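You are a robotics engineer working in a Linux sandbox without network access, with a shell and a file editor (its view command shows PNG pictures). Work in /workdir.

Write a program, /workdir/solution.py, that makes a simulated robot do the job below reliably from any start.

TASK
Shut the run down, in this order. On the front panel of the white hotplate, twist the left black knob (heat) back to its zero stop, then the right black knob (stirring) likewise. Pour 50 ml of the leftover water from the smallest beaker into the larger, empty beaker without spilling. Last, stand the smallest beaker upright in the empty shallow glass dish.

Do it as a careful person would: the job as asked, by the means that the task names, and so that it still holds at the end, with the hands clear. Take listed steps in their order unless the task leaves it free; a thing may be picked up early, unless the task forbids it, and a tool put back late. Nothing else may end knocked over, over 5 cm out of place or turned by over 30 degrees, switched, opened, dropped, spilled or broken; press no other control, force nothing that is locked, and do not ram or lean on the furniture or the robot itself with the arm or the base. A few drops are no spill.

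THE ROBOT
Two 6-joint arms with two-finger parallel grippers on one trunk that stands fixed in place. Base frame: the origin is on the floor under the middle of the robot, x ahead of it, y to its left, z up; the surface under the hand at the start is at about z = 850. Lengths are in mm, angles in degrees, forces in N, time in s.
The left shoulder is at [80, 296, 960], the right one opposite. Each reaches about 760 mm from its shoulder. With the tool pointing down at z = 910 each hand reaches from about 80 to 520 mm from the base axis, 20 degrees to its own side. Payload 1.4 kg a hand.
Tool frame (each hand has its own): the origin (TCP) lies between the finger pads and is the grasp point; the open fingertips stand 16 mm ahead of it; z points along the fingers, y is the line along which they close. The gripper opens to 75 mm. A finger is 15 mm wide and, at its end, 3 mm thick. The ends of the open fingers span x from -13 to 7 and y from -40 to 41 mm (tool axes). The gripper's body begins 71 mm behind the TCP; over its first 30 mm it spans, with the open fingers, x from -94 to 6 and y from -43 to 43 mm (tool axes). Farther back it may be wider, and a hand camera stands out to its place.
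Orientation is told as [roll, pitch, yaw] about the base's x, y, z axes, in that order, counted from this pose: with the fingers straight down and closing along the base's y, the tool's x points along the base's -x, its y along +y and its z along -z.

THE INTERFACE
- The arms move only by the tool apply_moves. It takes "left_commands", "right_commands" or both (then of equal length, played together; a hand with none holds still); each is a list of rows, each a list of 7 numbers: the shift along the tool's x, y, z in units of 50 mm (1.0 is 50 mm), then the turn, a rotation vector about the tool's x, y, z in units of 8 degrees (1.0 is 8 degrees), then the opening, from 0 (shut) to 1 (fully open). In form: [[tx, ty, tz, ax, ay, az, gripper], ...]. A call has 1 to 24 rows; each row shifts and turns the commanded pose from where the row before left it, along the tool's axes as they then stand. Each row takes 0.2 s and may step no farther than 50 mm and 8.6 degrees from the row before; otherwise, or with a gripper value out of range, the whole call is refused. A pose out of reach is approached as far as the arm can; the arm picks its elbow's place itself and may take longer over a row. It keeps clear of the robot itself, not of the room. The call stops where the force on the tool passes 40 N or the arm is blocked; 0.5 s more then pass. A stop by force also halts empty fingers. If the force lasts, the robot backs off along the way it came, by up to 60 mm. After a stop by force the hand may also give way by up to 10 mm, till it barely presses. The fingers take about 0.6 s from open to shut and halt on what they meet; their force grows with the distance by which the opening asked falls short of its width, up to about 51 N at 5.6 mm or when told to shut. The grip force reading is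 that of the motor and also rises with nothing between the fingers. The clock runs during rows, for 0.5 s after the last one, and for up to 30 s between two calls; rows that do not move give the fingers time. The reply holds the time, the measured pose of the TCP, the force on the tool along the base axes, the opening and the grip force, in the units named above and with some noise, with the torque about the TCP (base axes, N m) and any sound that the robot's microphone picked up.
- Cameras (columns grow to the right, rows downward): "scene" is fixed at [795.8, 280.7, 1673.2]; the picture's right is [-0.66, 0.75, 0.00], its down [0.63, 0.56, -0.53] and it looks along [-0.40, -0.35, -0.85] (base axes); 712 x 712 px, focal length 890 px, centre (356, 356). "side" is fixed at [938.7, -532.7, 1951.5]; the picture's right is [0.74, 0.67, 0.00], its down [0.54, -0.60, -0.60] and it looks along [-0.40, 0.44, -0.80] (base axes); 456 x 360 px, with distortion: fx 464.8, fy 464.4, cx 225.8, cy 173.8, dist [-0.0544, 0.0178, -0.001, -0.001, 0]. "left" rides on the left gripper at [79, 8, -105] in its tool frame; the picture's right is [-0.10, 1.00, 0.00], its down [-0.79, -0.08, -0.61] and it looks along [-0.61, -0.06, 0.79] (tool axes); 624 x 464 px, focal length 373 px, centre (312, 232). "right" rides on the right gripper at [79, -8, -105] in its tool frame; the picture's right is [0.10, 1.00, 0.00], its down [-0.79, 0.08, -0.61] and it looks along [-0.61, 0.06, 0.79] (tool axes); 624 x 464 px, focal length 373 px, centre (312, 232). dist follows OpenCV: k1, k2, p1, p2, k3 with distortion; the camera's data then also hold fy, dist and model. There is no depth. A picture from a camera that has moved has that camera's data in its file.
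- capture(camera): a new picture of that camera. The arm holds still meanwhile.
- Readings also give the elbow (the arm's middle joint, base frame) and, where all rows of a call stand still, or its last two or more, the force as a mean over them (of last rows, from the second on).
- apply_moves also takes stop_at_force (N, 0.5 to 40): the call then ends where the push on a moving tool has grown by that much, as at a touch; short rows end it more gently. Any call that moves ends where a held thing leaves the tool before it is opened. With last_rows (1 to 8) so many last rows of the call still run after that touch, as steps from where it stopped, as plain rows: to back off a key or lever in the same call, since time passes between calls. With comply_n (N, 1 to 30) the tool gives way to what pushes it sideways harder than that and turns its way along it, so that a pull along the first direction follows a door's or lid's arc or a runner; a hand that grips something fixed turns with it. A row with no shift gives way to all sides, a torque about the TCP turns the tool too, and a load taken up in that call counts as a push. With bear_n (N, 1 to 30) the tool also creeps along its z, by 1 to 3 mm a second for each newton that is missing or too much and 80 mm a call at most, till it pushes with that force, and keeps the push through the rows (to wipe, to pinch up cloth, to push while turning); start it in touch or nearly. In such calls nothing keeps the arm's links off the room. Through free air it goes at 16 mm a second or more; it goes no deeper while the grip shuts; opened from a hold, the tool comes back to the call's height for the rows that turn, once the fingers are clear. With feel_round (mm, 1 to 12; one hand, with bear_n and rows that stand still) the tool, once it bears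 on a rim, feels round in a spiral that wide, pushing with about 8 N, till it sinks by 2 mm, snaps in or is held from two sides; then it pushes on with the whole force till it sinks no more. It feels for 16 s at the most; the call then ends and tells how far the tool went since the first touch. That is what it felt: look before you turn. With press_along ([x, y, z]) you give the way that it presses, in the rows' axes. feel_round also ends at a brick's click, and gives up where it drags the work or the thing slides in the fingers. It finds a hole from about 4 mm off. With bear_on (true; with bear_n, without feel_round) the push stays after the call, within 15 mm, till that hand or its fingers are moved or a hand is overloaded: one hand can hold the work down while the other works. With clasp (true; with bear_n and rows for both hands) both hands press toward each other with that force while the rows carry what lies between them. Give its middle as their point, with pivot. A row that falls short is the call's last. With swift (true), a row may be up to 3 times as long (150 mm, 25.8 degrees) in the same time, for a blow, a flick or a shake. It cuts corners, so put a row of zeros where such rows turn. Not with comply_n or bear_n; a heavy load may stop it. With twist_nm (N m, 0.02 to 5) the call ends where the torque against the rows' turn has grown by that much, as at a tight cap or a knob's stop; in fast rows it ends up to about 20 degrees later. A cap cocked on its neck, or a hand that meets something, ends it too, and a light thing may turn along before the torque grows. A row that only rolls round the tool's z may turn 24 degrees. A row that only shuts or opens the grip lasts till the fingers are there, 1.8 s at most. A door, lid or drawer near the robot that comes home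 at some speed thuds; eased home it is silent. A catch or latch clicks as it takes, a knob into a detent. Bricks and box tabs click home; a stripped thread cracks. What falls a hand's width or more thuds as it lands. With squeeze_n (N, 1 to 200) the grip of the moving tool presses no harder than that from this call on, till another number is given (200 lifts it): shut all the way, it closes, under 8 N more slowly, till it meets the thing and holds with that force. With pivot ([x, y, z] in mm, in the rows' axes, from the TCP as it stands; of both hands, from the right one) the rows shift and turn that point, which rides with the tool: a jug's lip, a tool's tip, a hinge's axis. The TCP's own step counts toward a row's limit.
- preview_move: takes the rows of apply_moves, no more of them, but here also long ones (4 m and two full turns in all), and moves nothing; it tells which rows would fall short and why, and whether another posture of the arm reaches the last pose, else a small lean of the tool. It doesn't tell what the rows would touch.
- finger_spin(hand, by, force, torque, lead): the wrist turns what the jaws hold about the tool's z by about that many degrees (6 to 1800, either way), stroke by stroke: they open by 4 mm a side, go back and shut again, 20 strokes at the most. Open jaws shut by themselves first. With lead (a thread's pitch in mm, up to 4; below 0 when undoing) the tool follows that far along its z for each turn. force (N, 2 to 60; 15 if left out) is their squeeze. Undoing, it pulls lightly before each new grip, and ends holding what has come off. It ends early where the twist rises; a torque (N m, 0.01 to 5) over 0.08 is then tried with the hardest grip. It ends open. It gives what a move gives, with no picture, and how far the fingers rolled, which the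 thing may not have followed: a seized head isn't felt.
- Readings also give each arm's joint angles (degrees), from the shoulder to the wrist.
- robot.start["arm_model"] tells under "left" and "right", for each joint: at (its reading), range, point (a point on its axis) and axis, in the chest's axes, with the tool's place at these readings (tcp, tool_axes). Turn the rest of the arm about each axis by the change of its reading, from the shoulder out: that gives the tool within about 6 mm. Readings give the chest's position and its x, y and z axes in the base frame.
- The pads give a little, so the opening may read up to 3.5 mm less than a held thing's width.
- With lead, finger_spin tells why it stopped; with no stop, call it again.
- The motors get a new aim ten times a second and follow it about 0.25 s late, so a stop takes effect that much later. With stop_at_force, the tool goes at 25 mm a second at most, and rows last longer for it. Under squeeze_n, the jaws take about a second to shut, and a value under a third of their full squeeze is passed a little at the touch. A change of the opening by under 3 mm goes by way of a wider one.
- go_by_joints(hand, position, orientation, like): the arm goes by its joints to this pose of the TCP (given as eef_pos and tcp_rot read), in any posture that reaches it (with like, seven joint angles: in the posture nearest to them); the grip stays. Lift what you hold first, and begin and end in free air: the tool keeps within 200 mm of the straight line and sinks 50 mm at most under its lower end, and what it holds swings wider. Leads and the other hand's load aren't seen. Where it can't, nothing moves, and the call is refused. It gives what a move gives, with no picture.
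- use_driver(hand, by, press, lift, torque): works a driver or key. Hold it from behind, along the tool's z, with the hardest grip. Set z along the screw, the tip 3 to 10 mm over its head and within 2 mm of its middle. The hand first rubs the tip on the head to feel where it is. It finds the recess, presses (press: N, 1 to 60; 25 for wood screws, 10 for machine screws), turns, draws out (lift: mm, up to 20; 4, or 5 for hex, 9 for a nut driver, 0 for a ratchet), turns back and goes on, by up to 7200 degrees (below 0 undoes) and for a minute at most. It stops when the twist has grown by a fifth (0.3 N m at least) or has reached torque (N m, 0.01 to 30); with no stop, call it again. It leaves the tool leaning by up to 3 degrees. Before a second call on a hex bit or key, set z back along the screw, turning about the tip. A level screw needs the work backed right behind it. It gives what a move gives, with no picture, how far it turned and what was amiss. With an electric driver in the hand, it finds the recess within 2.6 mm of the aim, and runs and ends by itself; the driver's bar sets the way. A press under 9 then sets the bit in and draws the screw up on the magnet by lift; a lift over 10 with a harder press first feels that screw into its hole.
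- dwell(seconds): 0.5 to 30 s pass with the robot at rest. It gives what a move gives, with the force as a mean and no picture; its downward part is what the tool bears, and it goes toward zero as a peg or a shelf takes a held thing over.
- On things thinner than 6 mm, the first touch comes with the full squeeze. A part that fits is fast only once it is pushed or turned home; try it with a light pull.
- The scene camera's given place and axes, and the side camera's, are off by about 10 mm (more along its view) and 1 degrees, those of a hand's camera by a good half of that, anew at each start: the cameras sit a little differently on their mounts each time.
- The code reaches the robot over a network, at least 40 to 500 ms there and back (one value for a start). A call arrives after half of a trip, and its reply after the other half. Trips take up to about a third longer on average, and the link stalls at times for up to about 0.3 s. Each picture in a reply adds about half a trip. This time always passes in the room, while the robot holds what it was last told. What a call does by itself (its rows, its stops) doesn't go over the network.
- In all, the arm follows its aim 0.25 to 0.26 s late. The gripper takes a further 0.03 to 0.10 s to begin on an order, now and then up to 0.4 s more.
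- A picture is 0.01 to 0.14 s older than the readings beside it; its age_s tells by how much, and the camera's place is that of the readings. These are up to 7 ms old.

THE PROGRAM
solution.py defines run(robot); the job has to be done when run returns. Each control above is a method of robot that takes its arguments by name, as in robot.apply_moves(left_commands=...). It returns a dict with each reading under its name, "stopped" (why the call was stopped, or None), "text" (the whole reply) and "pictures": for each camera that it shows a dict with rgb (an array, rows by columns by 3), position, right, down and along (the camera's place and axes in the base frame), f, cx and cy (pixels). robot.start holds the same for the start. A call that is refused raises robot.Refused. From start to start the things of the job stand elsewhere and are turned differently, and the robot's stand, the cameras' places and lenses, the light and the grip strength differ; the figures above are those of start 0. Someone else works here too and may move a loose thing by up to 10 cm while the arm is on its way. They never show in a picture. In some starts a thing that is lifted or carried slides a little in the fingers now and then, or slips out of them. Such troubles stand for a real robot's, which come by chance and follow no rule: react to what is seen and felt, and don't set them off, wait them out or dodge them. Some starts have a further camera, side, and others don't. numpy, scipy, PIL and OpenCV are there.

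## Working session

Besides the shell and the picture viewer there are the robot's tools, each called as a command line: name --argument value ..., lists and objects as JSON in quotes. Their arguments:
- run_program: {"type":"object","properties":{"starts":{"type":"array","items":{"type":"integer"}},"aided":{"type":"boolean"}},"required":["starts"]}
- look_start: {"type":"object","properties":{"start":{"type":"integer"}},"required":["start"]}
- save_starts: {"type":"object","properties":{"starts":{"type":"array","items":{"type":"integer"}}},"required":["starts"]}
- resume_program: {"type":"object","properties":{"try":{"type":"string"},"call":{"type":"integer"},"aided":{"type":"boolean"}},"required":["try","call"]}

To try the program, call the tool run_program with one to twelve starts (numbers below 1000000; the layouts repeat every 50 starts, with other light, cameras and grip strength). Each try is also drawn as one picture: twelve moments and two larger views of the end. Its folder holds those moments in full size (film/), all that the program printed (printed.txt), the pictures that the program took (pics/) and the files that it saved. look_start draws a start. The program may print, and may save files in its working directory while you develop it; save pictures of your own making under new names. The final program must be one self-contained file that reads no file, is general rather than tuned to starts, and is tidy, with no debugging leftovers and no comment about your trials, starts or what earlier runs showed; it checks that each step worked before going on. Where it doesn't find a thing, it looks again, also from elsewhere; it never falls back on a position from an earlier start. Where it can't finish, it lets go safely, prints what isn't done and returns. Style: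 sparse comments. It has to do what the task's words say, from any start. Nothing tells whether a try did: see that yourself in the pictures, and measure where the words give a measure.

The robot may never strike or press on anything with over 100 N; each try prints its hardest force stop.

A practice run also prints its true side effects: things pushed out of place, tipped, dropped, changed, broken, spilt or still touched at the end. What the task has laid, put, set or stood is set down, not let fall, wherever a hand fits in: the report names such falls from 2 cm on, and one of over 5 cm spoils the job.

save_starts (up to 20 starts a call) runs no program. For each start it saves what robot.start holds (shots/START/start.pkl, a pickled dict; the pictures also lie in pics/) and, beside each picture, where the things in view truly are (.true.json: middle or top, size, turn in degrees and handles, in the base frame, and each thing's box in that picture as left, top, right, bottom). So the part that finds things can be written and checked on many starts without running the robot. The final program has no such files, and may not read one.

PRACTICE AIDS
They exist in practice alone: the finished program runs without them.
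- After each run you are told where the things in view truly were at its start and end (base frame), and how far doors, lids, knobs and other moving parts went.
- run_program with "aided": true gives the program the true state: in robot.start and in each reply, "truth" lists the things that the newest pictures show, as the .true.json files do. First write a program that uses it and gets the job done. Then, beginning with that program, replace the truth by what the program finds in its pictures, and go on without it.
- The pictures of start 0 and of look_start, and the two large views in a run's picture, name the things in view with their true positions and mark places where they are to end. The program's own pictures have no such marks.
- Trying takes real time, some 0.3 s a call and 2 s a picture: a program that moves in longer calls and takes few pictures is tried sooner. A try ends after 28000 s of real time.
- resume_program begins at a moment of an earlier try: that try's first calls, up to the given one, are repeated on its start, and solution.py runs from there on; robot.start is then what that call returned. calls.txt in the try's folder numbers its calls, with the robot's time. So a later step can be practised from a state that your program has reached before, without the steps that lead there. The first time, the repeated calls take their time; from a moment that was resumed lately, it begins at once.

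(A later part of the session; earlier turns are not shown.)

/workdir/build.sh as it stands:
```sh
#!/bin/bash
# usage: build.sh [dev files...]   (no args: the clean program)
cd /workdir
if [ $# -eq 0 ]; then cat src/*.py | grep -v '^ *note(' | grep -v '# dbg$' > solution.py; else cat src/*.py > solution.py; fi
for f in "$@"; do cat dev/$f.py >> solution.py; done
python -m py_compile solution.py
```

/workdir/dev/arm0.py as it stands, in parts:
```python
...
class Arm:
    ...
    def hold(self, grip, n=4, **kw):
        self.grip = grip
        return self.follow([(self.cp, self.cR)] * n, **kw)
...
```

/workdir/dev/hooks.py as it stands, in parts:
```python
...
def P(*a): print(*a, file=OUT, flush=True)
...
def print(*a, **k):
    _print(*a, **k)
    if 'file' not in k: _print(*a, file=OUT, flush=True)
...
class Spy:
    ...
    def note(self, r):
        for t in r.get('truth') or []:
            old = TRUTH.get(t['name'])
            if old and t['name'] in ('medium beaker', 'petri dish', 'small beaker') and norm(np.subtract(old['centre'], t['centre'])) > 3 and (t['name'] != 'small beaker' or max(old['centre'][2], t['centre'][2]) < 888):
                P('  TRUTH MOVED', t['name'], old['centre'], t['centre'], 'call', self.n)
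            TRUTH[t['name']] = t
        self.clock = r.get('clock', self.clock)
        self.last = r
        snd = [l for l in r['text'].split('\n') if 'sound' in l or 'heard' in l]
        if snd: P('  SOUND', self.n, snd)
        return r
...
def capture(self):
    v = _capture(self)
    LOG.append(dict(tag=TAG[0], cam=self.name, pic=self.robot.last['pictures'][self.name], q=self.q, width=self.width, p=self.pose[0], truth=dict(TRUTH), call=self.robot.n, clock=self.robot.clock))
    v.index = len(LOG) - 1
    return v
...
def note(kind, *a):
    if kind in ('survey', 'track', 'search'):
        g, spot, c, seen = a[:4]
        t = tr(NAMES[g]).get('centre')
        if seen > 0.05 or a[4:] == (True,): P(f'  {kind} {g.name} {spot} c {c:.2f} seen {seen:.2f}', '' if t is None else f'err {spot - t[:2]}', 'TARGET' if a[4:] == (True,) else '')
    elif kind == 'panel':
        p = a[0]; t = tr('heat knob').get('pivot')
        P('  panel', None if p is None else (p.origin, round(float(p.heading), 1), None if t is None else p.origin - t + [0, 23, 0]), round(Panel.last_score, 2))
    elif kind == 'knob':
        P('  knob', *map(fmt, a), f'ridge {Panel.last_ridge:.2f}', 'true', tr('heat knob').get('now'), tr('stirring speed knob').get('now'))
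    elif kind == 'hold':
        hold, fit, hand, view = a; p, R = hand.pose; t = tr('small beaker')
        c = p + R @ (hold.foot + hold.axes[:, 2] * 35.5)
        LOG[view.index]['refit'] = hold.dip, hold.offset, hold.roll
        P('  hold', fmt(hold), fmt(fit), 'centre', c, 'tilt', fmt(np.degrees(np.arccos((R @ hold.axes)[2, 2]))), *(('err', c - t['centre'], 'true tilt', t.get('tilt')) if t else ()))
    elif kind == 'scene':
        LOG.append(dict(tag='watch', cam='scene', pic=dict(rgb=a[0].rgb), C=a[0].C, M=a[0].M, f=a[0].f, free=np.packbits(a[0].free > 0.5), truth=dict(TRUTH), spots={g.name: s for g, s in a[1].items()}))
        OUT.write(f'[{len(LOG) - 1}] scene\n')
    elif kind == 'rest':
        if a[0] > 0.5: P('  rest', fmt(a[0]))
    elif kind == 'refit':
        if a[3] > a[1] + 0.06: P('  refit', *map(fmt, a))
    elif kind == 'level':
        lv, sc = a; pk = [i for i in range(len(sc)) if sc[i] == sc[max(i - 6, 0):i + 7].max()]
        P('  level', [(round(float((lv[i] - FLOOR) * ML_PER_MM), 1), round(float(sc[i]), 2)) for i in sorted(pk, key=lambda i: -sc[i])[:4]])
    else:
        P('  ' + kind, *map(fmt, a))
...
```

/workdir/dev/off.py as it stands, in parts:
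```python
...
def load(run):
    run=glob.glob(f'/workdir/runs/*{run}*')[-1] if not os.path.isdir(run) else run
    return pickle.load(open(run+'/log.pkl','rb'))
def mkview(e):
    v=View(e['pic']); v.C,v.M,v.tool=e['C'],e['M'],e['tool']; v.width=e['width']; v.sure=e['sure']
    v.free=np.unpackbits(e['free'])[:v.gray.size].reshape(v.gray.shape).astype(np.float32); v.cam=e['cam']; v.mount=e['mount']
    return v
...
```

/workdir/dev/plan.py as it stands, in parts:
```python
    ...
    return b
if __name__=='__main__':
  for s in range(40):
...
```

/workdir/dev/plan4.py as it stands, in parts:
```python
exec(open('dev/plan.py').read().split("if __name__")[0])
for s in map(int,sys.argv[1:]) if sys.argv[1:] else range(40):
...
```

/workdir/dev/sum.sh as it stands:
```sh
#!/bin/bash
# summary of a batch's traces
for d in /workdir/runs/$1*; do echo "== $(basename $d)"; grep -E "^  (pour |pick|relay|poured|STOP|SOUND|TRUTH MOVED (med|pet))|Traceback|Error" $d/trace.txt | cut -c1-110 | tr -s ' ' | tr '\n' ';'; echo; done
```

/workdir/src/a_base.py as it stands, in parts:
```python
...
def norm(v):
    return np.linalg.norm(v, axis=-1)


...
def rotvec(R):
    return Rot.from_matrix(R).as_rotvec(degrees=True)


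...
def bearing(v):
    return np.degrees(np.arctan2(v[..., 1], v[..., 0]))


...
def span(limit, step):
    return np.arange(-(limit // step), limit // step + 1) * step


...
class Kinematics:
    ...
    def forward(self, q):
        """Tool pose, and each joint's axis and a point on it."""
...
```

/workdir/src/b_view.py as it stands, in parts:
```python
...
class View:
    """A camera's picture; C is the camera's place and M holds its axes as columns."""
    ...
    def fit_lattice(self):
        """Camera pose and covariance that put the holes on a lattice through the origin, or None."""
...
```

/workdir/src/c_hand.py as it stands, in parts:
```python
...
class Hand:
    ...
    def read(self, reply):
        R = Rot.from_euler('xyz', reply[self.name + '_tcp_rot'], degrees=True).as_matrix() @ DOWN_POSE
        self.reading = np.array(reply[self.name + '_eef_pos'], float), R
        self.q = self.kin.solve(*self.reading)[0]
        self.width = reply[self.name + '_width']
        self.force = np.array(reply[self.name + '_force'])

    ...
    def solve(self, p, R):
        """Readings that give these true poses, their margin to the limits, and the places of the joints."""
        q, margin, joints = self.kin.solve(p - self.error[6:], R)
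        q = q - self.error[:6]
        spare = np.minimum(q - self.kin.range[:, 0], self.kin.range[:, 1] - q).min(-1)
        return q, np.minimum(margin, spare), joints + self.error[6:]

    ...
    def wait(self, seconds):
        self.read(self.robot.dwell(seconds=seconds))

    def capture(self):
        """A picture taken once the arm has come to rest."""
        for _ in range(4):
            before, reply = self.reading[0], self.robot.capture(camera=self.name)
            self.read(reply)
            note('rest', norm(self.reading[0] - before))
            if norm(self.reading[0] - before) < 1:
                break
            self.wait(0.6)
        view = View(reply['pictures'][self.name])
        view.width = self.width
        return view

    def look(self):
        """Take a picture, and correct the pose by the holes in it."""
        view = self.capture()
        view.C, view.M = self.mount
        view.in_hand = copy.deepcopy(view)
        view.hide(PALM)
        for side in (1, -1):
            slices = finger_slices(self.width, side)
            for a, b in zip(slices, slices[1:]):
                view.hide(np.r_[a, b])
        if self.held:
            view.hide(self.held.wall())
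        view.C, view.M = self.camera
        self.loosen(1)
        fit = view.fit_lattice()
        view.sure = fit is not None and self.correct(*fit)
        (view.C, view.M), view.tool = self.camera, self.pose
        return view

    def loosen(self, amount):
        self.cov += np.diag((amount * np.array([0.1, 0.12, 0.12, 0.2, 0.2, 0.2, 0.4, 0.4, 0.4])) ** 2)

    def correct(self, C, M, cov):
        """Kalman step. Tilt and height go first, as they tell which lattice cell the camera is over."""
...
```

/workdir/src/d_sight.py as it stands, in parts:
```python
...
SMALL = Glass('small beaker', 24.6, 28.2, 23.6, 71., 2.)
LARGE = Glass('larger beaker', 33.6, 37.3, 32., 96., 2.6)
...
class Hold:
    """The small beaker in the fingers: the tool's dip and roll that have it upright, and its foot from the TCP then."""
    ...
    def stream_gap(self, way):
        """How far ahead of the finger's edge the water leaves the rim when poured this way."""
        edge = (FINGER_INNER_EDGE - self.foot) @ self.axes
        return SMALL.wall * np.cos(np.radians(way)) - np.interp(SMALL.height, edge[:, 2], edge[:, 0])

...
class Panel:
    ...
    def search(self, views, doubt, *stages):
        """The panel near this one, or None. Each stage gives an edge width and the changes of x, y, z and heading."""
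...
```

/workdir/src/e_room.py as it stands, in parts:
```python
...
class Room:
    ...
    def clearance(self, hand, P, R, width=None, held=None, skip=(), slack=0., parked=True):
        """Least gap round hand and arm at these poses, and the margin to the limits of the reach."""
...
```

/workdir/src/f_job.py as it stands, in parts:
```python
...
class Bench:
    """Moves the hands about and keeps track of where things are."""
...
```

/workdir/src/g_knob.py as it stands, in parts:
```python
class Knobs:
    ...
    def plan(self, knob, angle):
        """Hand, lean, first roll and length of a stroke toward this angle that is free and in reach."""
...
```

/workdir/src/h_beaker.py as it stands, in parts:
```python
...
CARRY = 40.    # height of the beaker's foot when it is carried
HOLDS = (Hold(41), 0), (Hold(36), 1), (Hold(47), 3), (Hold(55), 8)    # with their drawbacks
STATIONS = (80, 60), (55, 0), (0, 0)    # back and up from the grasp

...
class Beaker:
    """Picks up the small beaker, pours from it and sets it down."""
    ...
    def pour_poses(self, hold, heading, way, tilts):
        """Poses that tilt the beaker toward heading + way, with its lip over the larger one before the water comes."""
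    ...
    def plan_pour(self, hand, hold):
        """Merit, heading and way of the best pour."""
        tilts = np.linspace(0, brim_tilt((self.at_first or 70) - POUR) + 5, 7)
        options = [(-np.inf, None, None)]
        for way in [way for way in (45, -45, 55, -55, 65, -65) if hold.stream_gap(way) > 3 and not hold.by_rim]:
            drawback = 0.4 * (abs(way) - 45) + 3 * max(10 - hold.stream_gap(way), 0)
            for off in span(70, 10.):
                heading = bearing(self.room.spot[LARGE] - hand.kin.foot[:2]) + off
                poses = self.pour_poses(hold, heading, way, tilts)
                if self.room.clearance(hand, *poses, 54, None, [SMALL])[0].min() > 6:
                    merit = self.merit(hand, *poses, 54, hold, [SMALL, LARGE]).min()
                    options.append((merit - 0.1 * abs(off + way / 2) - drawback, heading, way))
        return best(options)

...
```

run_program --starts '[77,127,53,9,26,35]' --aided true

```text
start 77: the program ran to its end; ended at 6 s after 4 calls; force stops 0; side effects: none; picture: runs/018_start77/film.png
truly, at the start (base frame, mm): heat knob middle [714.0, 238.0, 922.0], turned to 90.0 degrees (shut 0.0, open 280.0); stirring speed knob middle [714.0, 192.0, 922.0], turned to 90.0 degrees (shut 0.0, open 280.0); small beaker middle [631.0, 107.0, 886.0], turned 18.0 degrees; medium beaker middle [638.0, -50.0, 898.0], turned -110.0 degrees; petri dish middle [440.0, 116.0, 857.0], turned -116.0 degrees; red crocodile clip middle [671.0, -421.0, 855.0], turned 0.0 degrees; purge tube connector middle [782.0, 215.0, 1019.0], turned -90.0 degrees; hotplate stirrer middle [808.0, 215.0, 1051.0], turned -90.0 degrees; purge tube middle [815.0, 262.0, 1036.0]
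truly, at the end (base frame, mm): heat knob middle [714.0, 238.0, 922.0], turned to 90.0 degrees (shut 0.0, open 280.0); stirring speed knob middle [714.0, 192.0, 922.0], turned to 90.0 degrees (shut 0.0, open 280.0); small beaker middle [631.0, 107.0, 886.0], turned 18.0 degrees; medium beaker middle [638.0, -50.0, 898.0], turned -110.0 degrees; petri dish middle [440.0, 116.0, 857.0], turned -116.0 degrees; red crocodile clip middle [671.0, -421.0, 855.0], turned 0.0 degrees
truly, parts that move: heat knob turns from 0 (shut) to 280 (open) degrees: 90 at the start, 90 to 90 on the way, 90 at the end; stirring speed knob turns from 0 (shut) to 280 (open) degrees: 90 at the start, 90 to 90 on the way, 90 at the end
Traceback (most recent call last):
  File "solution.py", line 1453, in run
    try: main(robot)
         ~~~~^^^^^^^
  File "solution.py", line 1348, in run
    bench.prepare()
    ~~~~~~~~~~~~~^^
  File "solution.py", line 897, in prepare
    views.append(hand.capture())
                 ~~~~~~~~~~~~^^
  File "solution.py", line 1397, in capture
    v = _capture(self)
  File "solution.py", line 416, in capture
    self.read(reply)
    ~~~~~~~~~^^^^^^^
  File "solution.py", line 319, in read
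    R = Rot.from_euler('xyz', reply[self.name + '_tcp_rot'], degrees=True).as_matrix() @ DOWN_POSE
                              ~~~~~^^^^^^^^^^^^^^^^^^^^^^^^
KeyError: 'left_tcp_rot'

start 127: the program ran to its end; ended at 8 s after 4 calls; force stops 0; side effects: none; picture: runs/018_start127/film.png
truly, at the start (base frame, mm): heat knob middle [714.0, 238.0, 922.0], turned to 90.0 degrees (shut 0.0, open 280.0); stirring speed knob middle [714.0, 192.0, 922.0], turned to 90.0 degrees (shut 0.0, open 280.0); small beaker middle [631.0, 107.0, 886.0], turned 18.0 degrees; medium beaker middle [638.0, -50.0, 898.0], turned -110.0 degrees; petri dish middle [440.0, 116.0, 857.0], turned -116.0 degrees; red crocodile clip middle [671.0, -421.0, 855.0], turned 0.0 degrees; purge tube connector middle [782.0, 215.0, 1019.0], turned -90.0 degrees; hotplate stirrer middle [808.0, 215.0, 1051.0], turned -90.0 degrees; purge tube middle [815.0, 262.0, 1036.0]
truly, at the end (base frame, mm): heat knob middle [714.0, 238.0, 922.0], turned to 90.0 degrees (shut 0.0, open 280.0); stirring speed knob middle [714.0, 192.0, 922.0], turned to 90.0 degrees (shut 0.0, open 280.0); small beaker middle [631.0, 107.0, 886.0], turned 18.0 degrees; medium beaker middle [638.0, -50.0, 898.0], turned -110.0 degrees; petri dish middle [440.0, 116.0, 857.0], turned -116.0 degrees; red crocodile clip middle [671.0, -421.0, 855.0], turned 0.0 degrees
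truly, parts that move: heat knob turns from 0 (shut) to 280 (open) degrees: 90 at the start, 90 to 90 on the way, 90 at the end; stirring speed knob turns from 0 (shut) to 280 (open) degrees: 90 at the start, 90 to 90 on the way, 90 at the end
Traceback (most recent call last):
  File "solution.py", line 1453, in run
    try: main(robot)
         ~~~~^^^^^^^
  File "solution.py", line 1348, in run
    bench.prepare()
    ~~~~~~~~~~~~~^^
  File "solution.py", line 897, in prepare
    views.append(hand.capture())
                 ~~~~~~~~~~~~^^
  File "solution.py", line 1397, in capture
    v = _capture(self)
  File "solution.py", line 416, in capture
    self.read(reply)
    ~~~~~~~~~^^^^^^^
  File "solution.py", line 319, in read
    R = Rot.from_euler('xyz', reply[self.name + '_tcp_rot'], degrees=True).as_matrix() @ DOWN_POSE
                              ~~~~~^^^^^^^^^^^^^^^^^^^^^^^^
KeyError: 'left_tcp_rot'

start 53: the program ran to its end; ended at 7 s after 4 calls; force stops 0; side effects: none; picture: runs/018_start53/film.png
truly, at the start (base frame, mm): heat knob middle [614.0, 188.0, 922.0], turned to 90.0 degrees (shut 0.0, open 280.0); stirring speed knob middle [614.0, 142.0, 922.0], turned to 90.0 degrees (shut 0.0, open 280.0); small beaker middle [406.0, -36.0, 886.0], turned -168.0 degrees; medium beaker middle [455.0, -207.0, 898.0], turned -131.0 degrees; petri dish middle [418.0, 245.0, 857.0], turned -23.0 degrees; purge tube connector middle [682.0, 165.0, 1019.0], turned -90.0 degrees; hotplate stirrer middle [708.0, 165.0, 1051.0], turned -90.0 degrees; purge tube middle [715.0, 212.0, 1036.0]; cell stand middle [750.0, 168.0, 953.0], turned -90.0 degrees; vent tube connector middle [748.0, 202.0, 1004.0], turned -90.0 degrees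; vent tube middle [752.0, 248.0, 1028.0]; glass cell middle [761.0, 158.0, 988.0], turned -90.0 degrees; cell cap middle [748.0, 165.0, 1024.0], turned -90.0 degrees; rinse beaker middle [802.0, 300.0, 895.0], turned -108.0 degrees; paper strip middle [748.0, -318.0, 850.0], its own corners [[718.0, -46.0, 850.0], [719.0, -590.0, 850.0], [777.0, -590.0, 850.0], [776.0, -46.0, 850.0]], 100% lying open
truly, at the end (base frame, mm): heat knob middle [614.0, 188.0, 922.0], turned to 90.0 degrees (shut 0.0, open 280.0); stirring speed knob middle [614.0, 142.0, 922.0], turned to 90.0 degrees (shut 0.0, open 280.0); small beaker middle [406.0, -36.0, 886.0], turned -168.0 degrees; medium beaker middle [455.0, -207.0, 898.0], turned -131.0 degrees; petri dish middle [418.0, 245.0, 857.0], turned -23.0 degrees; purge tube connector middle [682.0, 165.0, 1019.0], turned -90.0 degrees; purge tube middle [715.0, 212.0, 1036.0]; vent tube connector middle [748.0, 202.0, 1004.0], turned -90.0 degrees; cell cap middle [748.0, 165.0, 1024.0], turned -90.0 degrees; hotplate stirrer middle [708.0, 165.0, 1051.0], turned -90.0 degrees; vent tube middle [752.0, 248.0, 1028.0]; glass cell middle [761.0, 158.0, 988.0], turned -90.0 degrees; paper strip middle [748.0, -318.0, 850.0], its own corners [[718.0, -46.0, 850.0], [719.0, -590.0, 850.0], [777.0, -590.0, 850.0], [776.0, -46.0, 850.0]], 100% lying open; cell stand middle [750.0, 168.0, 953.0], turned -90.0 degrees
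truly, parts that move: heat knob turns from 0 (shut) to 280 (open) degrees: 90 at the start, 90 to 90 on the way, 90 at the end; stirring speed knob turns from 0 (shut) to 280 (open) degrees: 90 at the start, 90 to 90 on the way, 90 at the end; boss head clamp slides from -40 (shut) to 60 (open) mm: -20 at the start, -20 to -20 on the way, -20 at the end
Traceback (most recent call last):
  File "solution.py", line 1453, in run
    try: main(robot)
         ~~~~^^^^^^^
  File "solution.py", line 1348, in run
    bench.prepare()
    ~~~~~~~~~~~~~^^
  File "solution.py", line 897, in prepare
    views.append(hand.capture())
                 ~~~~~~~~~~~~^^
  File "solution.py", line 1397, in capture
    v = _capture(self)
  File "solution.py", line 416, in capture
    self.read(reply)
    ~~~~~~~~~^^^^^^^
  File "solution.py", line 319, in read
    R = Rot.from_euler('xyz', reply[self.name + '_tcp_rot'], degrees=True).as_matrix() @ DOWN_POSE
                              ~~~~~^^^^^^^^^^^^^^^^^^^^^^^^
KeyError: 'left_tcp_rot'

start 9: the program ran to its end; ended at 6 s after 4 calls; force stops 0; side effects: none; picture: runs/018_start9/film.png
truly, at the start (base frame, mm): heat knob middle [714.0, 188.0, 922.0], turned to 90.0 degrees (shut 0.0, open 280.0); stirring speed knob middle [714.0, 142.0, 922.0], turned to 90.0 degrees (shut 0.0, open 280.0); small beaker middle [525.0, -80.0, 886.0], turned 12.0 degrees; medium beaker middle [513.0, -177.0, 898.0], turned -78.0 degrees; petri dish middle [601.0, 151.0, 857.0], turned -36.0 degrees; purge tube connector middle [782.0, 165.0, 1019.0], turned -90.0 degrees; hotplate stirrer middle [808.0, 165.0, 1051.0], turned -90.0 degrees
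truly, at the end (base frame, mm): heat knob middle [714.0, 188.0, 922.0], turned to 90.0 degrees (shut 0.0, open 280.0); stirring speed knob middle [714.0, 142.0, 922.0], turned to 90.0 degrees (shut 0.0, open 280.0); small beaker middle [525.0, -80.0, 886.0], turned 12.0 degrees; medium beaker middle [513.0, -177.0, 898.0], turned -78.0 degrees; petri dish middle [601.0, 151.0, 857.0], turned -36.0 degrees
truly, parts that move: heat knob turns from 0 (shut) to 280 (open) degrees: 90 at the start, 90 to 90 on the way, 90 at the end; stirring speed knob turns from 0 (shut) to 280 (open) degrees: 90 at the start, 90 to 90 on the way, 90 at the end
Traceback (most recent call last):
  File "solution.py", line 1453, in run
    try: main(robot)
         ~~~~^^^^^^^
  File "solution.py", line 1348, in run
    bench.prepare()
    ~~~~~~~~~~~~~^^
  File "solution.py", line 897, in prepare
    views.append(hand.capture())
                 ~~~~~~~~~~~~^^
  File "solution.py", line 1397, in capture
    v = _capture(self)
  File "solution.py", line 416, in capture
    self.read(reply)
    ~~~~~~~~~^^^^^^^
  File "solution.py", line 319, in read
    R = Rot.from_euler('xyz', reply[self.name + '_tcp_rot'], degrees=True).as_matrix() @ DOWN_POSE
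                              ~~~~~^^^^^^^^^^^^^^^^^^^^^^^^
KeyError: 'left_tcp_rot'

start 26: the program ran to its end; ended at 8 s after 4 calls; force stops 0; side effects: none; picture: runs/018_start26/film.png
truly, at the start (base frame, mm): heat knob middle [664.0, 138.0, 922.0], turned to 90.0 degrees (shut 0.0, open 280.0); stirring speed knob middle [664.0, 92.0, 922.0], turned to 90.0 degrees (shut 0.0, open 280.0); small beaker middle [494.0, -144.0, 886.0], turned 115.0 degrees; medium beaker middle [586.0, -41.0, 898.0], turned -175.0 degrees; petri dish middle [444.0, 18.0, 857.0], turned -160.0 degrees; red crocodile clip middle [621.0, -521.0, 855.0], turned 0.0 degrees; purge tube connector middle [732.0, 115.0, 1019.0], turned -90.0 degrees; hotplate stirrer middle [758.0, 115.0, 1051.0], turned -90.0 degrees; paper strip middle [798.0, -368.0, 850.0], its own corners [[768.0, -96.0, 850.0], [769.0, -640.0, 850.0], [827.0, -640.0, 850.0], [826.0, -96.0, 850.0]], 100% lying open; purge tube middle [765.0, 162.0, 1036.0]; cell stand middle [800.0, 118.0, 953.0], turned -90.0 degrees; glass cell middle [811.0, 108.0, 988.0], turned -90.0 degrees; cell cap middle [798.0, 115.0, 1024.0], turned -90.0 degrees
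truly, at the end (base frame, mm): heat knob middle [664.0, 138.0, 922.0], turned to 90.0 degrees (shut 0.0, open 280.0); stirring speed knob middle [664.0, 92.0, 922.0], turned to 90.0 degrees (shut 0.0, open 280.0); small beaker middle [494.0, -144.0, 886.0], turned 115.0 degrees; medium beaker middle [586.0, -41.0, 898.0], turned -175.0 degrees; petri dish middle [444.0, 18.0, 857.0], turned -160.0 degrees; red crocodile clip middle [621.0, -521.0, 855.0], turned 0.0 degrees; paper strip middle [798.0, -368.0, 850.0], its own corners [[768.0, -96.0, 850.0], [769.0, -640.0, 850.0], [827.0, -640.0, 850.0], [826.0, -96.0, 850.0]], 100% lying open; purge tube connector middle [732.0, 115.0, 1019.0], turned -90.0 degrees
truly, parts that move: heat knob turns from 0 (shut) to 280 (open) degrees: 90 at the start, 90 to 90 on the way, 90 at the end; stirring speed knob turns from 0 (shut) to 280 (open) degrees: 90 at the start, 90 to 90 on the way, 90 at the end
Traceback (most recent call last):
  File "solution.py", line 1453, in run
    try: main(robot)
         ~~~~^^^^^^^
  File "solution.py", line 1348, in run
    bench.prepare()
    ~~~~~~~~~~~~~^^
  File "solution.py", line 897, in prepare
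    views.append(hand.capture())
                 ~~~~~~~~~~~~^^
  File "solution.py", line 1397, in capture
    v = _capture(self)
  File "solution.py", line 416, in capture
    self.read(reply)
    ~~~~~~~~~^^^^^^^
  File "solution.py", line 319, in read
    R = Rot.from_euler('xyz', reply[self.name + '_tcp_rot'], degrees=True).as_matrix() @ DOWN_POSE
                              ~~~~~^^^^^^^^^^^^^^^^^^^^^^^^
KeyError: 'left_tcp_rot'

start 35: the program ran to its end; ended at 7 s after 4 calls; force stops 0; side effects: none; picture: runs/018_start35/film.png
truly, at the start (base frame, mm): heat knob middle [714.0, 188.0, 922.0], turned to 90.0 degrees (shut 0.0, open 280.0); stirring speed knob middle [714.0, 142.0, 922.0], turned to 90.0 degrees (shut 0.0, open 280.0); small beaker middle [631.0, -36.0, 886.0], turned -49.0 degrees; medium beaker middle [535.0, -99.0, 898.0], turned -104.0 degrees; petri dish middle [589.0, 225.0, 857.0], turned -120.0 degrees; purge tube connector middle [782.0, 165.0, 1019.0], turned -90.0 degrees; hotplate stirrer middle [808.0, 165.0, 1051.0], turned -90.0 degrees
truly, at the end (base frame, mm): heat knob middle [714.0, 188.0, 922.0], turned to 90.0 degrees (shut 0.0, open 280.0); stirring speed knob middle [714.0, 142.0, 922.0], turned to 90.0 degrees (shut 0.0, open 280.0); small beaker middle [631.0, -36.0, 886.0], turned -49.0 degrees; medium beaker middle [535.0, -99.0, 898.0], turned -104.0 degrees; petri dish middle [589.0, 225.0, 857.0], turned -120.0 degrees
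truly, parts that move: heat knob turns from 0 (shut) to 280 (open) degrees: 90 at the start, 90 to 90 on the way, 90 at the end; stirring speed knob turns from 0 (shut) to 280 (open) degrees: 90 at the start, 90 to 90 on the way, 90 at the end
Traceback (most recent call last):
  File "solution.py", line 1453, in run
    try: main(robot)
         ~~~~^^^^^^^
  File "solution.py", line 1348, in run
    bench.prepare()
    ~~~~~~~~~~~~~^^
  File "solution.py", line 897, in prepare
    views.append(hand.capture())
                 ~~~~~~~~~~~~^^
  File "solution.py", line 1397, in capture
    v = _capture(self)
  File "solution.py", line 416, in capture
    self.read(reply)
    ~~~~~~~~~^^^^^^^
  File "solution.py", line 319, in read
    R = Rot.from_euler('xyz', reply[self.name + '_tcp_rot'], degrees=True).as_matrix() @ DOWN_POSE
                              ~~~~~^^^^^^^^^^^^^^^^^^^^^^^^
KeyError: 'left_tcp_rot'
```

```bash
cd /workdir; dev/sum.sh 018; grep -h "^  rest" runs/018*/trace.txt | awk '{print $2}' | sort -n | tr '\n' ' '
```

```text
== 018_start127
Traceback (most recent call last):;KeyError: 'left_tcp_rot';
== 018_start26
Traceback (most recent call last):;KeyError: 'left_tcp_rot';
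== 018_start35
Traceback (most recent call last):;KeyError: 'left_tcp_rot';
== 018_start53
Traceback (most recent call last):;KeyError: 'left_tcp_rot';
== 018_start77
Traceback (most recent call last):;KeyError: 'left_tcp_rot';
== 018_start9
Traceback (most recent call last):;KeyError: 'left_tcp_rot';
```

```bash
cd /workdir && cat > /tmp/d.py <<'E'
exec(open('/workdir/dev/off.py').read())
import types
for run in ('017_start9','017_start53','017_start70','017_start18'):
    d=load(run); b=Bench(types.SimpleNamespace(start=d['start'])); H={h.name:h for h in b.hands}; out=[]
    for e in d['log']:
        if 'q' in e:
            h=H[e['cam']]; v=View(e['pic']); R=v.M@h.given_mount[1].T; p=v.C-R@h.given_mount[0]
            p0,R0=h.kin.forward(e['q'])[:2]
            out.append((norm(p-p0),norm(rotvec(R@R0.T))))
    out=np.array(out); print(run,np.percentile(out[:,0],[10,50,75,90,95,100]),np.percentile(out[:,1],[10,50,75,90,95,100]))
E
python /tmp/d.py
```

```text
017_start9 [0.4 0.7 1.  1.2 1.4 3.8] [0.  0.1 0.1 0.1 0.1 0.7]
017_start53 [0.3 0.5 0.7 0.8 0.9 1.1] [0.1 0.1 0.1 0.2 0.2 0.2]
017_start70 [0.3 0.7 0.9 1.3 1.8 2.3] [0.  0.1 0.1 0.2 0.3 0.5]
017_start18 [0.4 0.6 0.8 1.  1.2 1.5] [0.1 0.1 0.1 0.1 0.2 0.4]
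```

```bash
cd /workdir && cat > /tmp/d.py <<'E'
exec(open('/workdir/dev/off.py').read())
import types
d=load('017_start9'); b=Bench(types.SimpleNamespace(start=d['start'])); H={h.name:h for h in b.hands}
for i in (9,17,18,25,32,38,45,51,57,64):
    e=d['log'][i]; h=H[e['cam']]; v=View(e['pic']); R=v.M@h.given_mount[1].T; p=v.C-R@h.given_mount[0]
    p0,R0=h.kin.forward(e['q'])[:2]; print(i,p-p0,rotvec(R@R0.T),h.kin.solve(p,R)[0]-e['q'])
E
python /tmp/d.py; grep -h "sure False" runs/01[2-7]*/trace.txt | cut -c1-150; echo; grep -h "sure True" runs/01[5-7]*/trace.txt | python -c "
import sys,re,numpy as np
A=[]
for l in sys.stdin:
    m=re.findall(r'\[([^\]]*)\]',l); i=int(m[0]); a=[np.array(x.split(),float) for x in m[1:3]]
    if i>8: A.append((np.linalg.norm(a[0]),np.linalg.norm(a[1]),float(re.search(r'score (\d+)',l)[1])))
A=np.array(A); print(len(A),np.percentile(A,[1,10,50,90,99,100],axis=0).T)"
```

```text
9 [0.1 0.3 0.6] [-0.  -0.1 -0. ] [-0.  -1.6  3.1 -1.6 -0.  -0.1]
17 [ 1.6 -0.3  3.4] [-0.2 -0.7 -0. ] [-0.   0.3 -1.1  0.1 -0.  -0.1]
18 [ 0.4  0.4 -0.3] [ 0.  -0.1  0. ] [-0.1 -0.1  0.2 -0.2  0.  -0. ]
25 [ 0.6  0.1 -0.7] [ 0.   0.  -0.1] [-0.   0.2 -0.3  0.  -0.  -0.1]
32 [ 0.8 -0.1 -0.2] [ 0.  -0.1 -0. ] [-0.   0.3 -0.5  0.1  0.  -0.1]
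38 [ 1.1 -0.2  0.6] [-0.1 -0.2 -0.1] [-0.   1.7 -3.4  1.5 -0.1 -0. ]
45 [ 0.3  0.1 -0.3] [ 0. -0. -0.] [-0.   0.1 -0.2  0.   0.  -0.1]
51 [ 0.5 -0.  -0.6] [-0.  -0.1 -0.1] [-0.  -1.2  2.6 -1.5 -0.1 -0.1]
57 [ 0.5  0.5 -1.7] [ 0.   0.1 -0. ] [-0.1 -0.2  0.7 -0.5 -0.1 -0.1]
64 [ 0.4  0.3 -1.7] [ 0.   0.1 -0. ] [-0.1 -0.6  1.6 -0.9 -0.1 -0.1]
[40] c134 t257 look right sure False score 166 jump [0. 0. 0.] [0. 0. 0.] tcp [520.5  -8.4 890.4]
[23] c67 t129 look left sure False score 108 jump [0. 0. 0.] [0. 0. 0.] tcp [400.  -75.2 943.8]
[13] c32 t65 look left sure False score 19 jump [0. 0. 0.] [0. 0. 0.] tcp [650.9 189.8 944.8]
[32] c87 t127 look left sure False score 84 jump [0. 0. 0.] [0. 0. 0.] tcp [603.4 162.1 985.1]
[45] c123 t180 look left sure False score 77 jump [0. 0. 0.] [0. 0. 0.] tcp [602.7 160.3 984.9]
[51] c137 t206 look left sure False score 82 jump [0. 0. 0.] [0. 0. 0.] tcp [602.8 159.4 981.4]
[64] c170 t255 look left sure False score 81 jump [0. 0. 0.] [0. 0. 0.] tcp [608.  160.8 993.6]

483 [[3.13306768e-01 5.09901951e-01 1.22474487e+00 2.80840416e+00
  5.47805080e+00 1.00424101e+01]
 [0.00000000e+00 1.00000000e-01 2.44948974e-01 5.09901951e-01
  9.21354074e-01 1.77200451e+00]
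 [2.58200000e+01 4.10000000e+01 8.20000000e+01 1.60000000e+02
  1.99360000e+02 2.10000000e+02]]
```

```bash
cd /workdir && cat > /tmp/e.py <<'E'
exec(open('/workdir/dev/off.py').read())
for run in sorted(glob.glob('/workdir/runs/01[2-7]*')):
    if not os.path.exists(run+'/log.pkl') or 'sure False' not in open(run+'/trace.txt').read(): continue
    L=load(run)['log']; last=None
    for i,e in enumerate(L):
        if 'sure' in e and not e['sure']:
            for j in (i-1,i,i+1,i+2):
                e=L[j]
                if 'sure' not in e: continue
                v=mkview(e); f=v.fit_lattice()
                if f: print(run[-12:],j,e['cam'],e['sure'],'held' in e,'q',e['q'],'score %.0f'%v.lattice_score,'rot',rotvec(f[1]@v.M.T),'dC',np.r_[(f[0]-v.C)[:2]%25,(f[0]-v.C)[2]],'sd',np.degrees(np.sqrt(np.diag(f[2])[:3])))
            print()
            if 'start9' in run: break
E
python /tmp/e.py; grep -B6 "sure False score 1[06]" runs/01[2-7]*/trace.txt | cut -c1-190
```

```text
/012_start77 39 right True False q [ 33.2  20.7 112.9   0.3  92.1  -0.9] score 41 rot [-0.   0.1  0. ] dC [24.4  5.4  0.2] sd [0.1 0.1 0.1]
/012_start77 40 right False False q [33.  32.1 95.7  6.1 92.7 -0.7] score 166 rot [-0.  0. -0.] dC [ 19.7  10.2 -51.3] sd [4. 4. 4.]
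/012_start77 41 right True True q [32.9 30.  91.4 12.6 93.  -0.4] score 79 rot [-0.  0. -0.] dC [24.3  5.4 -0. ] sd [0.  0.1 0. ]
/012_start77 42 right True True q [31.9 25.3 98.1 10.1 92.6 -0.8] score 82 rot [ 0.  0. -0.] dC [24.3  5.4  0.1] sd [0.  0.1 0. ]

015_start168 22 left True False q [ 36.1 -15.8 135.5   8.7  91.   -0.5] score 90 rot [-0. -0.  0.] dC [10.  15.6 -0. ] sd [0.1 0.1 0.1]
015_start168 23 left False False q [49.  58.3 23.9 80.4 90.4  0.5] score 108 rot [1.6 1.  0.1] dC [ 8.2 20.5 -8.6] sd [0.1 0.1 0. ]
runs/012_start77/trace.txt-      c131 t254.8 right rows 9 p [469.7 -36.9 890.3] qerr [-0.2  0.  -0.   0.1  0.2  0. ] bias [ 0.1  0.1 -0.3  0.1  0.2  0. ] F [0.2 0.5 1.7] w 74.9
runs/012_start77/trace.txt-[39] c132 t255 look right sure True score 42 jump [ 0.1 -0.4  0.5] [-0.1  0.1  0.1] tcp [469.7 -37.1 890.5]
runs/012_start77/trace.txt-  track larger beaker [658. -44.] c 0.37 seen 0.32 err [20.  6.] 
runs/012_start77/trace.txt-  track dish [454.  123.5] c 0.48 seen 0.87 err [14.   7.5] 
runs/012_start77/trace.txt-  track small beaker [522.5  -6. ] c 0.44 seen 1.00 err [16.5  8. ] TARGET
runs/012_start77/trace.txt-      c133 t257.3 right rows 8 p [520.5  -8.4 890.4] qerr [ 0.   0.   0.1 -0.1 -0.3 -0.1] bias [ 0.   0.2 -0.3  0.2  0.2  0. ] F [-4.6 -2.7 -1.6] w 74.9
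runs/012_start77/trace.txt:[40] c134 t257 look right sure False score 166 jump [0. 0. 0.] [0. 0. 0.] tcp [520.5  -8.4 890.4]
--
runs/015_start168/trace.txt-      c64 t124.3 left rows 7 p [352.6  98.  946.8] qerr [-0.2 -0.2 -0.1 -0.8 -0.   0.2] bias [-0.1  0.4 -0.1  0.6 -0.1 -0.1] F [-0.7  1.5 -4.5] w 74.9
runs/015_start168/trace.txt-[22] c65 t124 look left sure True score 90 jump [-0.2  0.9  0.1] [ 0.  -0.   0.1] tcp [352.4  99.  946.9]
runs/015_start168/trace.txt-  track larger beaker [475.5 -97. ] c 0.36 seen 0.76 err [ 3.5 -6. ] 
runs/015_start168/trace.txt-  track dish [421.5  45.5] c 0.48 seen 1.00 err [ 1.5 -4.5] 
runs/015_start168/trace.txt-  track small beaker [422.5  47. ] c 0.52 seen 1.00 err [ 5.5 -8. ] TARGET
runs/015_start168/trace.txt-      c66 t128.7 left rows 17 p [400.  -75.2 943.8] qerr [  0.1   4.5 -10.   14.2   0.   -0.1] bias [-0.1  0.3 -0.1  0.2 -0.1  0. ] F [-5.   5.7 -4.1] w 74.9
runs/015_start168/trace.txt:[23] c67 t129 look left sure False score 108 jump [0. 0. 0.] [0. 0. 0.] tcp [400.  -75.2 943.8]Traceback (most recent call last):
  File "/tmp/e.py", line 8, in <module>
    e=L[j]
      ~^^^
IndexError: list index out of range
```

```bash
cd /workdir && cat > dev/ed.py <<'E'
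def edit(p, *pairs):
    s=open(p).read()
    for a,b in pairs:
        assert s.count(a)==1,(p,a,s.count(a))
        s=s.replace(a,b)
    open(p,'w').write(s)
E
python - <<'E'
exec(open('dev/ed.py').read())
edit('src/c_hand.py',
("""        for _ in range(4):
            before, reply = self.reading[0], self.robot.capture(camera=self.name)
            self.read(reply)
            note('rest', norm(self.reading[0] - before))
            if norm(self.reading[0] - before) < 1:
                break
            self.wait(0.6)
        view = View(reply['pictures'][self.name])
""","""        for _ in range(3):
            view, (p, R) = View(self.robot.capture(camera=self.name)['pictures'][self.name]), self.reading
            note('rest', norm(view.C - p - R @ self.given_mount[0]))
            if norm(view.C - p - R @ self.given_mount[0]) < 1.5:
                break
            self.wait(0.5)
"""),
("""        view.sure = fit is not None and self.correct(*fit)
""","""        view.sure = fit is not None and self.correct(*fit)
        if fit and not view.sure and np.trace(fit[2][:3, :3]) < np.radians(0.25) ** 2:
            self.loosen(7)    # a sharp fit outweighs the readings
            view.sure = self.correct(*fit)
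"""))
edit('dev/hooks.py',("if a[0] > 0.5: P('  rest'","if a[0] > 1.5: P('  rest'"),
("pic=self.robot.last['pictures'][self.name]","pic=self.robot.pic"),
("        self.last = r\n","        self.last = r\n        for p in (r.get('pictures') or {}).values(): self.pic = p\n"))
E
./build.sh hooks
```

```text
(no output)
```

run_program --starts '[77]' --aided true

```text
start 77: the program ran to its end; ended at 281 s after 178 calls; force stops 0; side effects: none; picture: runs/019_start77/film.png
truly, at the start (base frame, mm): heat knob middle [714.0, 238.0, 922.0], turned to 90.0 degrees (shut 0.0, open 280.0); stirring speed knob middle [714.0, 192.0, 922.0], turned to 90.0 degrees (shut 0.0, open 280.0); small beaker middle [631.0, 107.0, 886.0], turned 18.0 degrees; medium beaker middle [638.0, -50.0, 898.0], turned -110.0 degrees; petri dish middle [440.0, 116.0, 857.0], turned -116.0 degrees; red crocodile clip middle [671.0, -421.0, 855.0], turned 0.0 degrees; purge tube connector middle [782.0, 215.0, 1019.0], turned -90.0 degrees; hotplate stirrer middle [808.0, 215.0, 1051.0], turned -90.0 degrees; purge tube middle [815.0, 262.0, 1036.0]
truly, at the end (base frame, mm): heat knob middle [714.0, 238.0, 922.0], turned to 0.0 degrees (shut 0.0, open 280.0); stirring speed knob middle [714.0, 192.0, 922.0], turned to -0.0 degrees (shut 0.0, open 280.0); small beaker middle [578.0, 93.0, 886.0], turned 20.0 degrees; medium beaker middle [638.0, -50.0, 898.0], turned -110.0 degrees; petri dish middle [440.0, 116.0, 857.0], turned -116.0 degrees; red crocodile clip middle [671.0, -421.0, 855.0], turned 0.0 degrees
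truly, parts that move: heat knob turns from 0 (shut) to 280 (open) degrees: 90 at the start, -0 to 90.1 on the way, 0 at the end; stirring speed knob turns from 0 (shut) to 280 (open) degrees: 90 at the start, -0 to 90 on the way, -0 at the end; boss head clamp slides from -40 (shut) to 60 (open) mm: -20 at the start, -20 to -20 on the way, -20 at the end; clamp thumb screw turns from 0 (shut) to 180 (open) degrees: 0 at the start, 0 to 0 on the way, 0 at the end
Stopped: the small beaker cannot be taken to where it is needed. Not done: pour the water, stand the beaker in the dish.
```

```bash
cd /workdir; grep -E "^  (taker|pick|relay|hold|survey|rest|track larger)" runs/019_start77/trace.txt | tail -22 | cut -c1-150
```

```text
  survey dish [451.5 122.5] c 0.53 seen 3.20 err [11.5  6.5] 
  taker -18.06 right Hold(36.0,0,[  6.   0. -40.])
  pick -2.26 left Hold(47.0,0,[  6.   0. -40.]) -22.68
  track larger beaker [652.5 -45. ] c 0.48 seen 0.67 err [14.5  5. ] 
  track larger beaker [655.5 -53. ] c 0.41 seen 0.41 err [17.5 -3. ] 
  track larger beaker [653.5 -49.5] c 0.46 seen 0.27 err [15.5  0.5] 
  hold Hold(47.1,0,[  5.8   0.  -40.2]) 0.61 centre [647.2 111.5 923.2] tilt 0.25 err [15.2  5.5  0.2] true tilt 0
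  track larger beaker [649.5 -44.5] c 0.47 seen 0.62 err [11.5  5.5] 
  taker -18.06 right Hold(36.0,0,[  6.   0. -40.])
  relay 65.43 [590. 100.] -20.67
  hold Hold(47.1,0,[  5.8   0.  -40.2]) 0.59 centre [590.4  99.6 925. ] tilt 0.32 err [15.4  5.6 -0. ] true tilt 0
  track larger beaker [652. -45.] c 0.48 seen 0.70 err [14.  5.] 
  track larger beaker [654.  -46.5] c 0.35 seen 0.71 err [16.   3.5] 
  taker -18.06 right Hold(36.0,0,[  6.   0. -40.])
  pick 61.27 right Hold(36.0,0,[  6.   0. -40.]) 37.01
  track larger beaker [643.5 -46. ] c 0.36 seen 0.40 err [5.5 4. ] 
  track larger beaker [653.5 -38.5] c 0.03 seen 0.30 err [15.5 11.5] 
  hold Hold(35.9,0,[  2.6   0.  -40.9]) 0.44 centre [590.3 102.9 921.2] tilt 0.37 err [15.3  7.9  0.2] true tilt 0
  taker -17.54 right Hold(36.0,0,[  6.   0. -40.])
  relay 67.49 [590. 100.] 37.04
  hold Hold(35.9,0,[  2.6   0.  -41.2]) 0.45 centre [589.2 103.6 926.3] tilt 0.45 err [15.2  7.6  0.3] true tilt 0
  track larger beaker [644. -46.] c 0.41 seen 0.36 err [6. 4.] 
```

```bash
cd /workdir && cat > /tmp/c.py <<'E'
exec(open('dev/plan.py').read().split("if __name__")[0])
import types
for run in ('019_start77',):
  d=load(run); b=Bench(types.SimpleNamespace(start=d['start'])); B=Beaker(b); B.at_first=68; h=b.hands[1]
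  h.error=[e for e in d['log'] if e['cam']=='right' and 'error' in e][-1]['error']; print(h.error, h.kin.link,h.kin.wrist, h.kin.range)
  b.room.spot={LARGE:np.array([652,-44.])}
  tilts=np.array([0,12,25,37,43,48,60,70,79.])
  for H in (Hold(36),Hold(36,(2.6,0,-41)),Hold(31,(6,0,-48)),Hold(33,(6,0,-45))):
    print(H.dip,H.offset)
    for way in (55,65,70,75):
      best_=[]
      for off in span(50,5.):
        heading=bearing(b.room.spot[LARGE]-h.kin.foot[:2])+off
        poses=B.pour_poses(H,heading,way,tilts)
        g,m=b.room.clearance(h,*poses,54,None,[SMALL]); best_.append((m.min(),off,m,g.min()))
      m=max(best_,key=lambda x:x[0]); print('   ',way,'gap %.1f'%H.stream_gap(way),m[1],m[2],m[3].round(1))
E
python /tmp/c.py
```

```text
[-1.1  0.4 -0.5 -2.5 -2.9  0.3 -1.8  4.5 -0.2] [264.  252.2  74.1] [ -44.     0.  -166.3] [[-148.  173.]
 [ -88.  118.]
 [   2.  175.]
 [ -88.   88.]
 [   2.  178.]
 [-118.  118.]]
36 [  6.   0. -40.]
    55 gap 13.2 25.0 [ 3.4 -0.5 -5.  -9.8 -9.3 -9.  -8.7 -8.4 -7.7] 8.8
    65 gap 9.5 20.0 [ 5.2  4.   2.5  0.9  2.7  4.1  7.1  9.6 12.3] 8.5
    70 gap 7.5 15.0 [ 9.1  8.2  7.   5.5  7.5  9.1 12.5 15.4 18.4] 8.7
    75 gap 5.5 10.0 [12.4 11.7 10.8  9.7 11.9 13.6 17.5 20.7 23.9] 9.0
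36 [  2.6   0.  -41. ]
    55 gap 9.6 25.0 [  2.1  -1.9  -6.4 -11.1 -10.6 -10.3  -9.9  -9.6  -8.9] 6.6
    65 gap 5.9 20.0 [ 3.7  2.5  1.1 -0.6  1.2  2.6  5.6  8.2 10.9] 6.8
    70 gap 3.9 15.0 [ 7.6  6.6  5.4  4.   6.   7.6 11.  13.9 16.9] 7.2
    75 gap 1.8 10.0 [10.8 10.1  9.2  8.1 10.3 12.  15.9 19.1 22.3] 7.9
31 [  6.   0. -48.]
    55 gap 13.3 25.0 [10.7  6.3  1.5 -3.5 -3.2 -3.  -2.9 -2.8 -2.4] 9.4
    65 gap 9.5 20.0 [12.7 11.2  9.5  7.6  9.3 10.6 13.3 15.6 17.9] 9.3
    70 gap 7.6 15.0 [16.9 15.7 14.3 12.7 14.5 16.  19.1 21.7 24.3] 9.6
    75 gap 5.5 10.0 [20.4 19.5 18.4 17.1 19.2 20.9 24.4 27.2 29.9] 10.1
33 [  6.   0. -45.]
    55 gap 13.4 25.0 [ 7.8  3.5 -1.2 -6.1 -5.7 -5.4 -5.2 -5.  -4.5] 8.8
    65 gap 9.6 20.0 [ 9.7  8.3  6.7  4.9  6.6  8.  10.8 13.2 15.7] 8.7
    70 gap 7.7 15.0 [13.8 12.6 11.3  9.8 11.7 13.3 16.5 19.2 21.9] 9.0
    75 gap 5.6 10.0 [17.2 16.4 15.4 14.1 16.3 18.  21.6 24.7 27.5] 9.5
```

```bash
cd /workdir && python - <<'E'
exec(open('dev/ed.py').read())
edit('src/h_beaker.py',
("HOLDS = (Hold(41), 0), (Hold(36), 1), (Hold(47), 3), (Hold(55), 8)    # with their drawbacks",
 "HOLDS = (Hold(41), 0), (Hold(36), 1), (Hold(47), 3), (Hold(32, (6, 0, -47)), 6), (Hold(55), 8)    # with their drawbacks"),
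("        for way in [way for way in (45, -45, 55, -55, 65, -65) if hold.stream_gap(way) > 3 and not hold.by_rim]:\n",
 "        for way in [way for way in WAYS if hold.stream_gap(way) > 3 and not hold.by_rim]:\n"),
("STATIONS =","WAYS = 45, -45, 55, -55, 63, -63, 70, -70    # where on the rim the water may leave, from straight ahead\nSTATIONS ="))
E
./build.sh hooks
```

```text
(no output)
```

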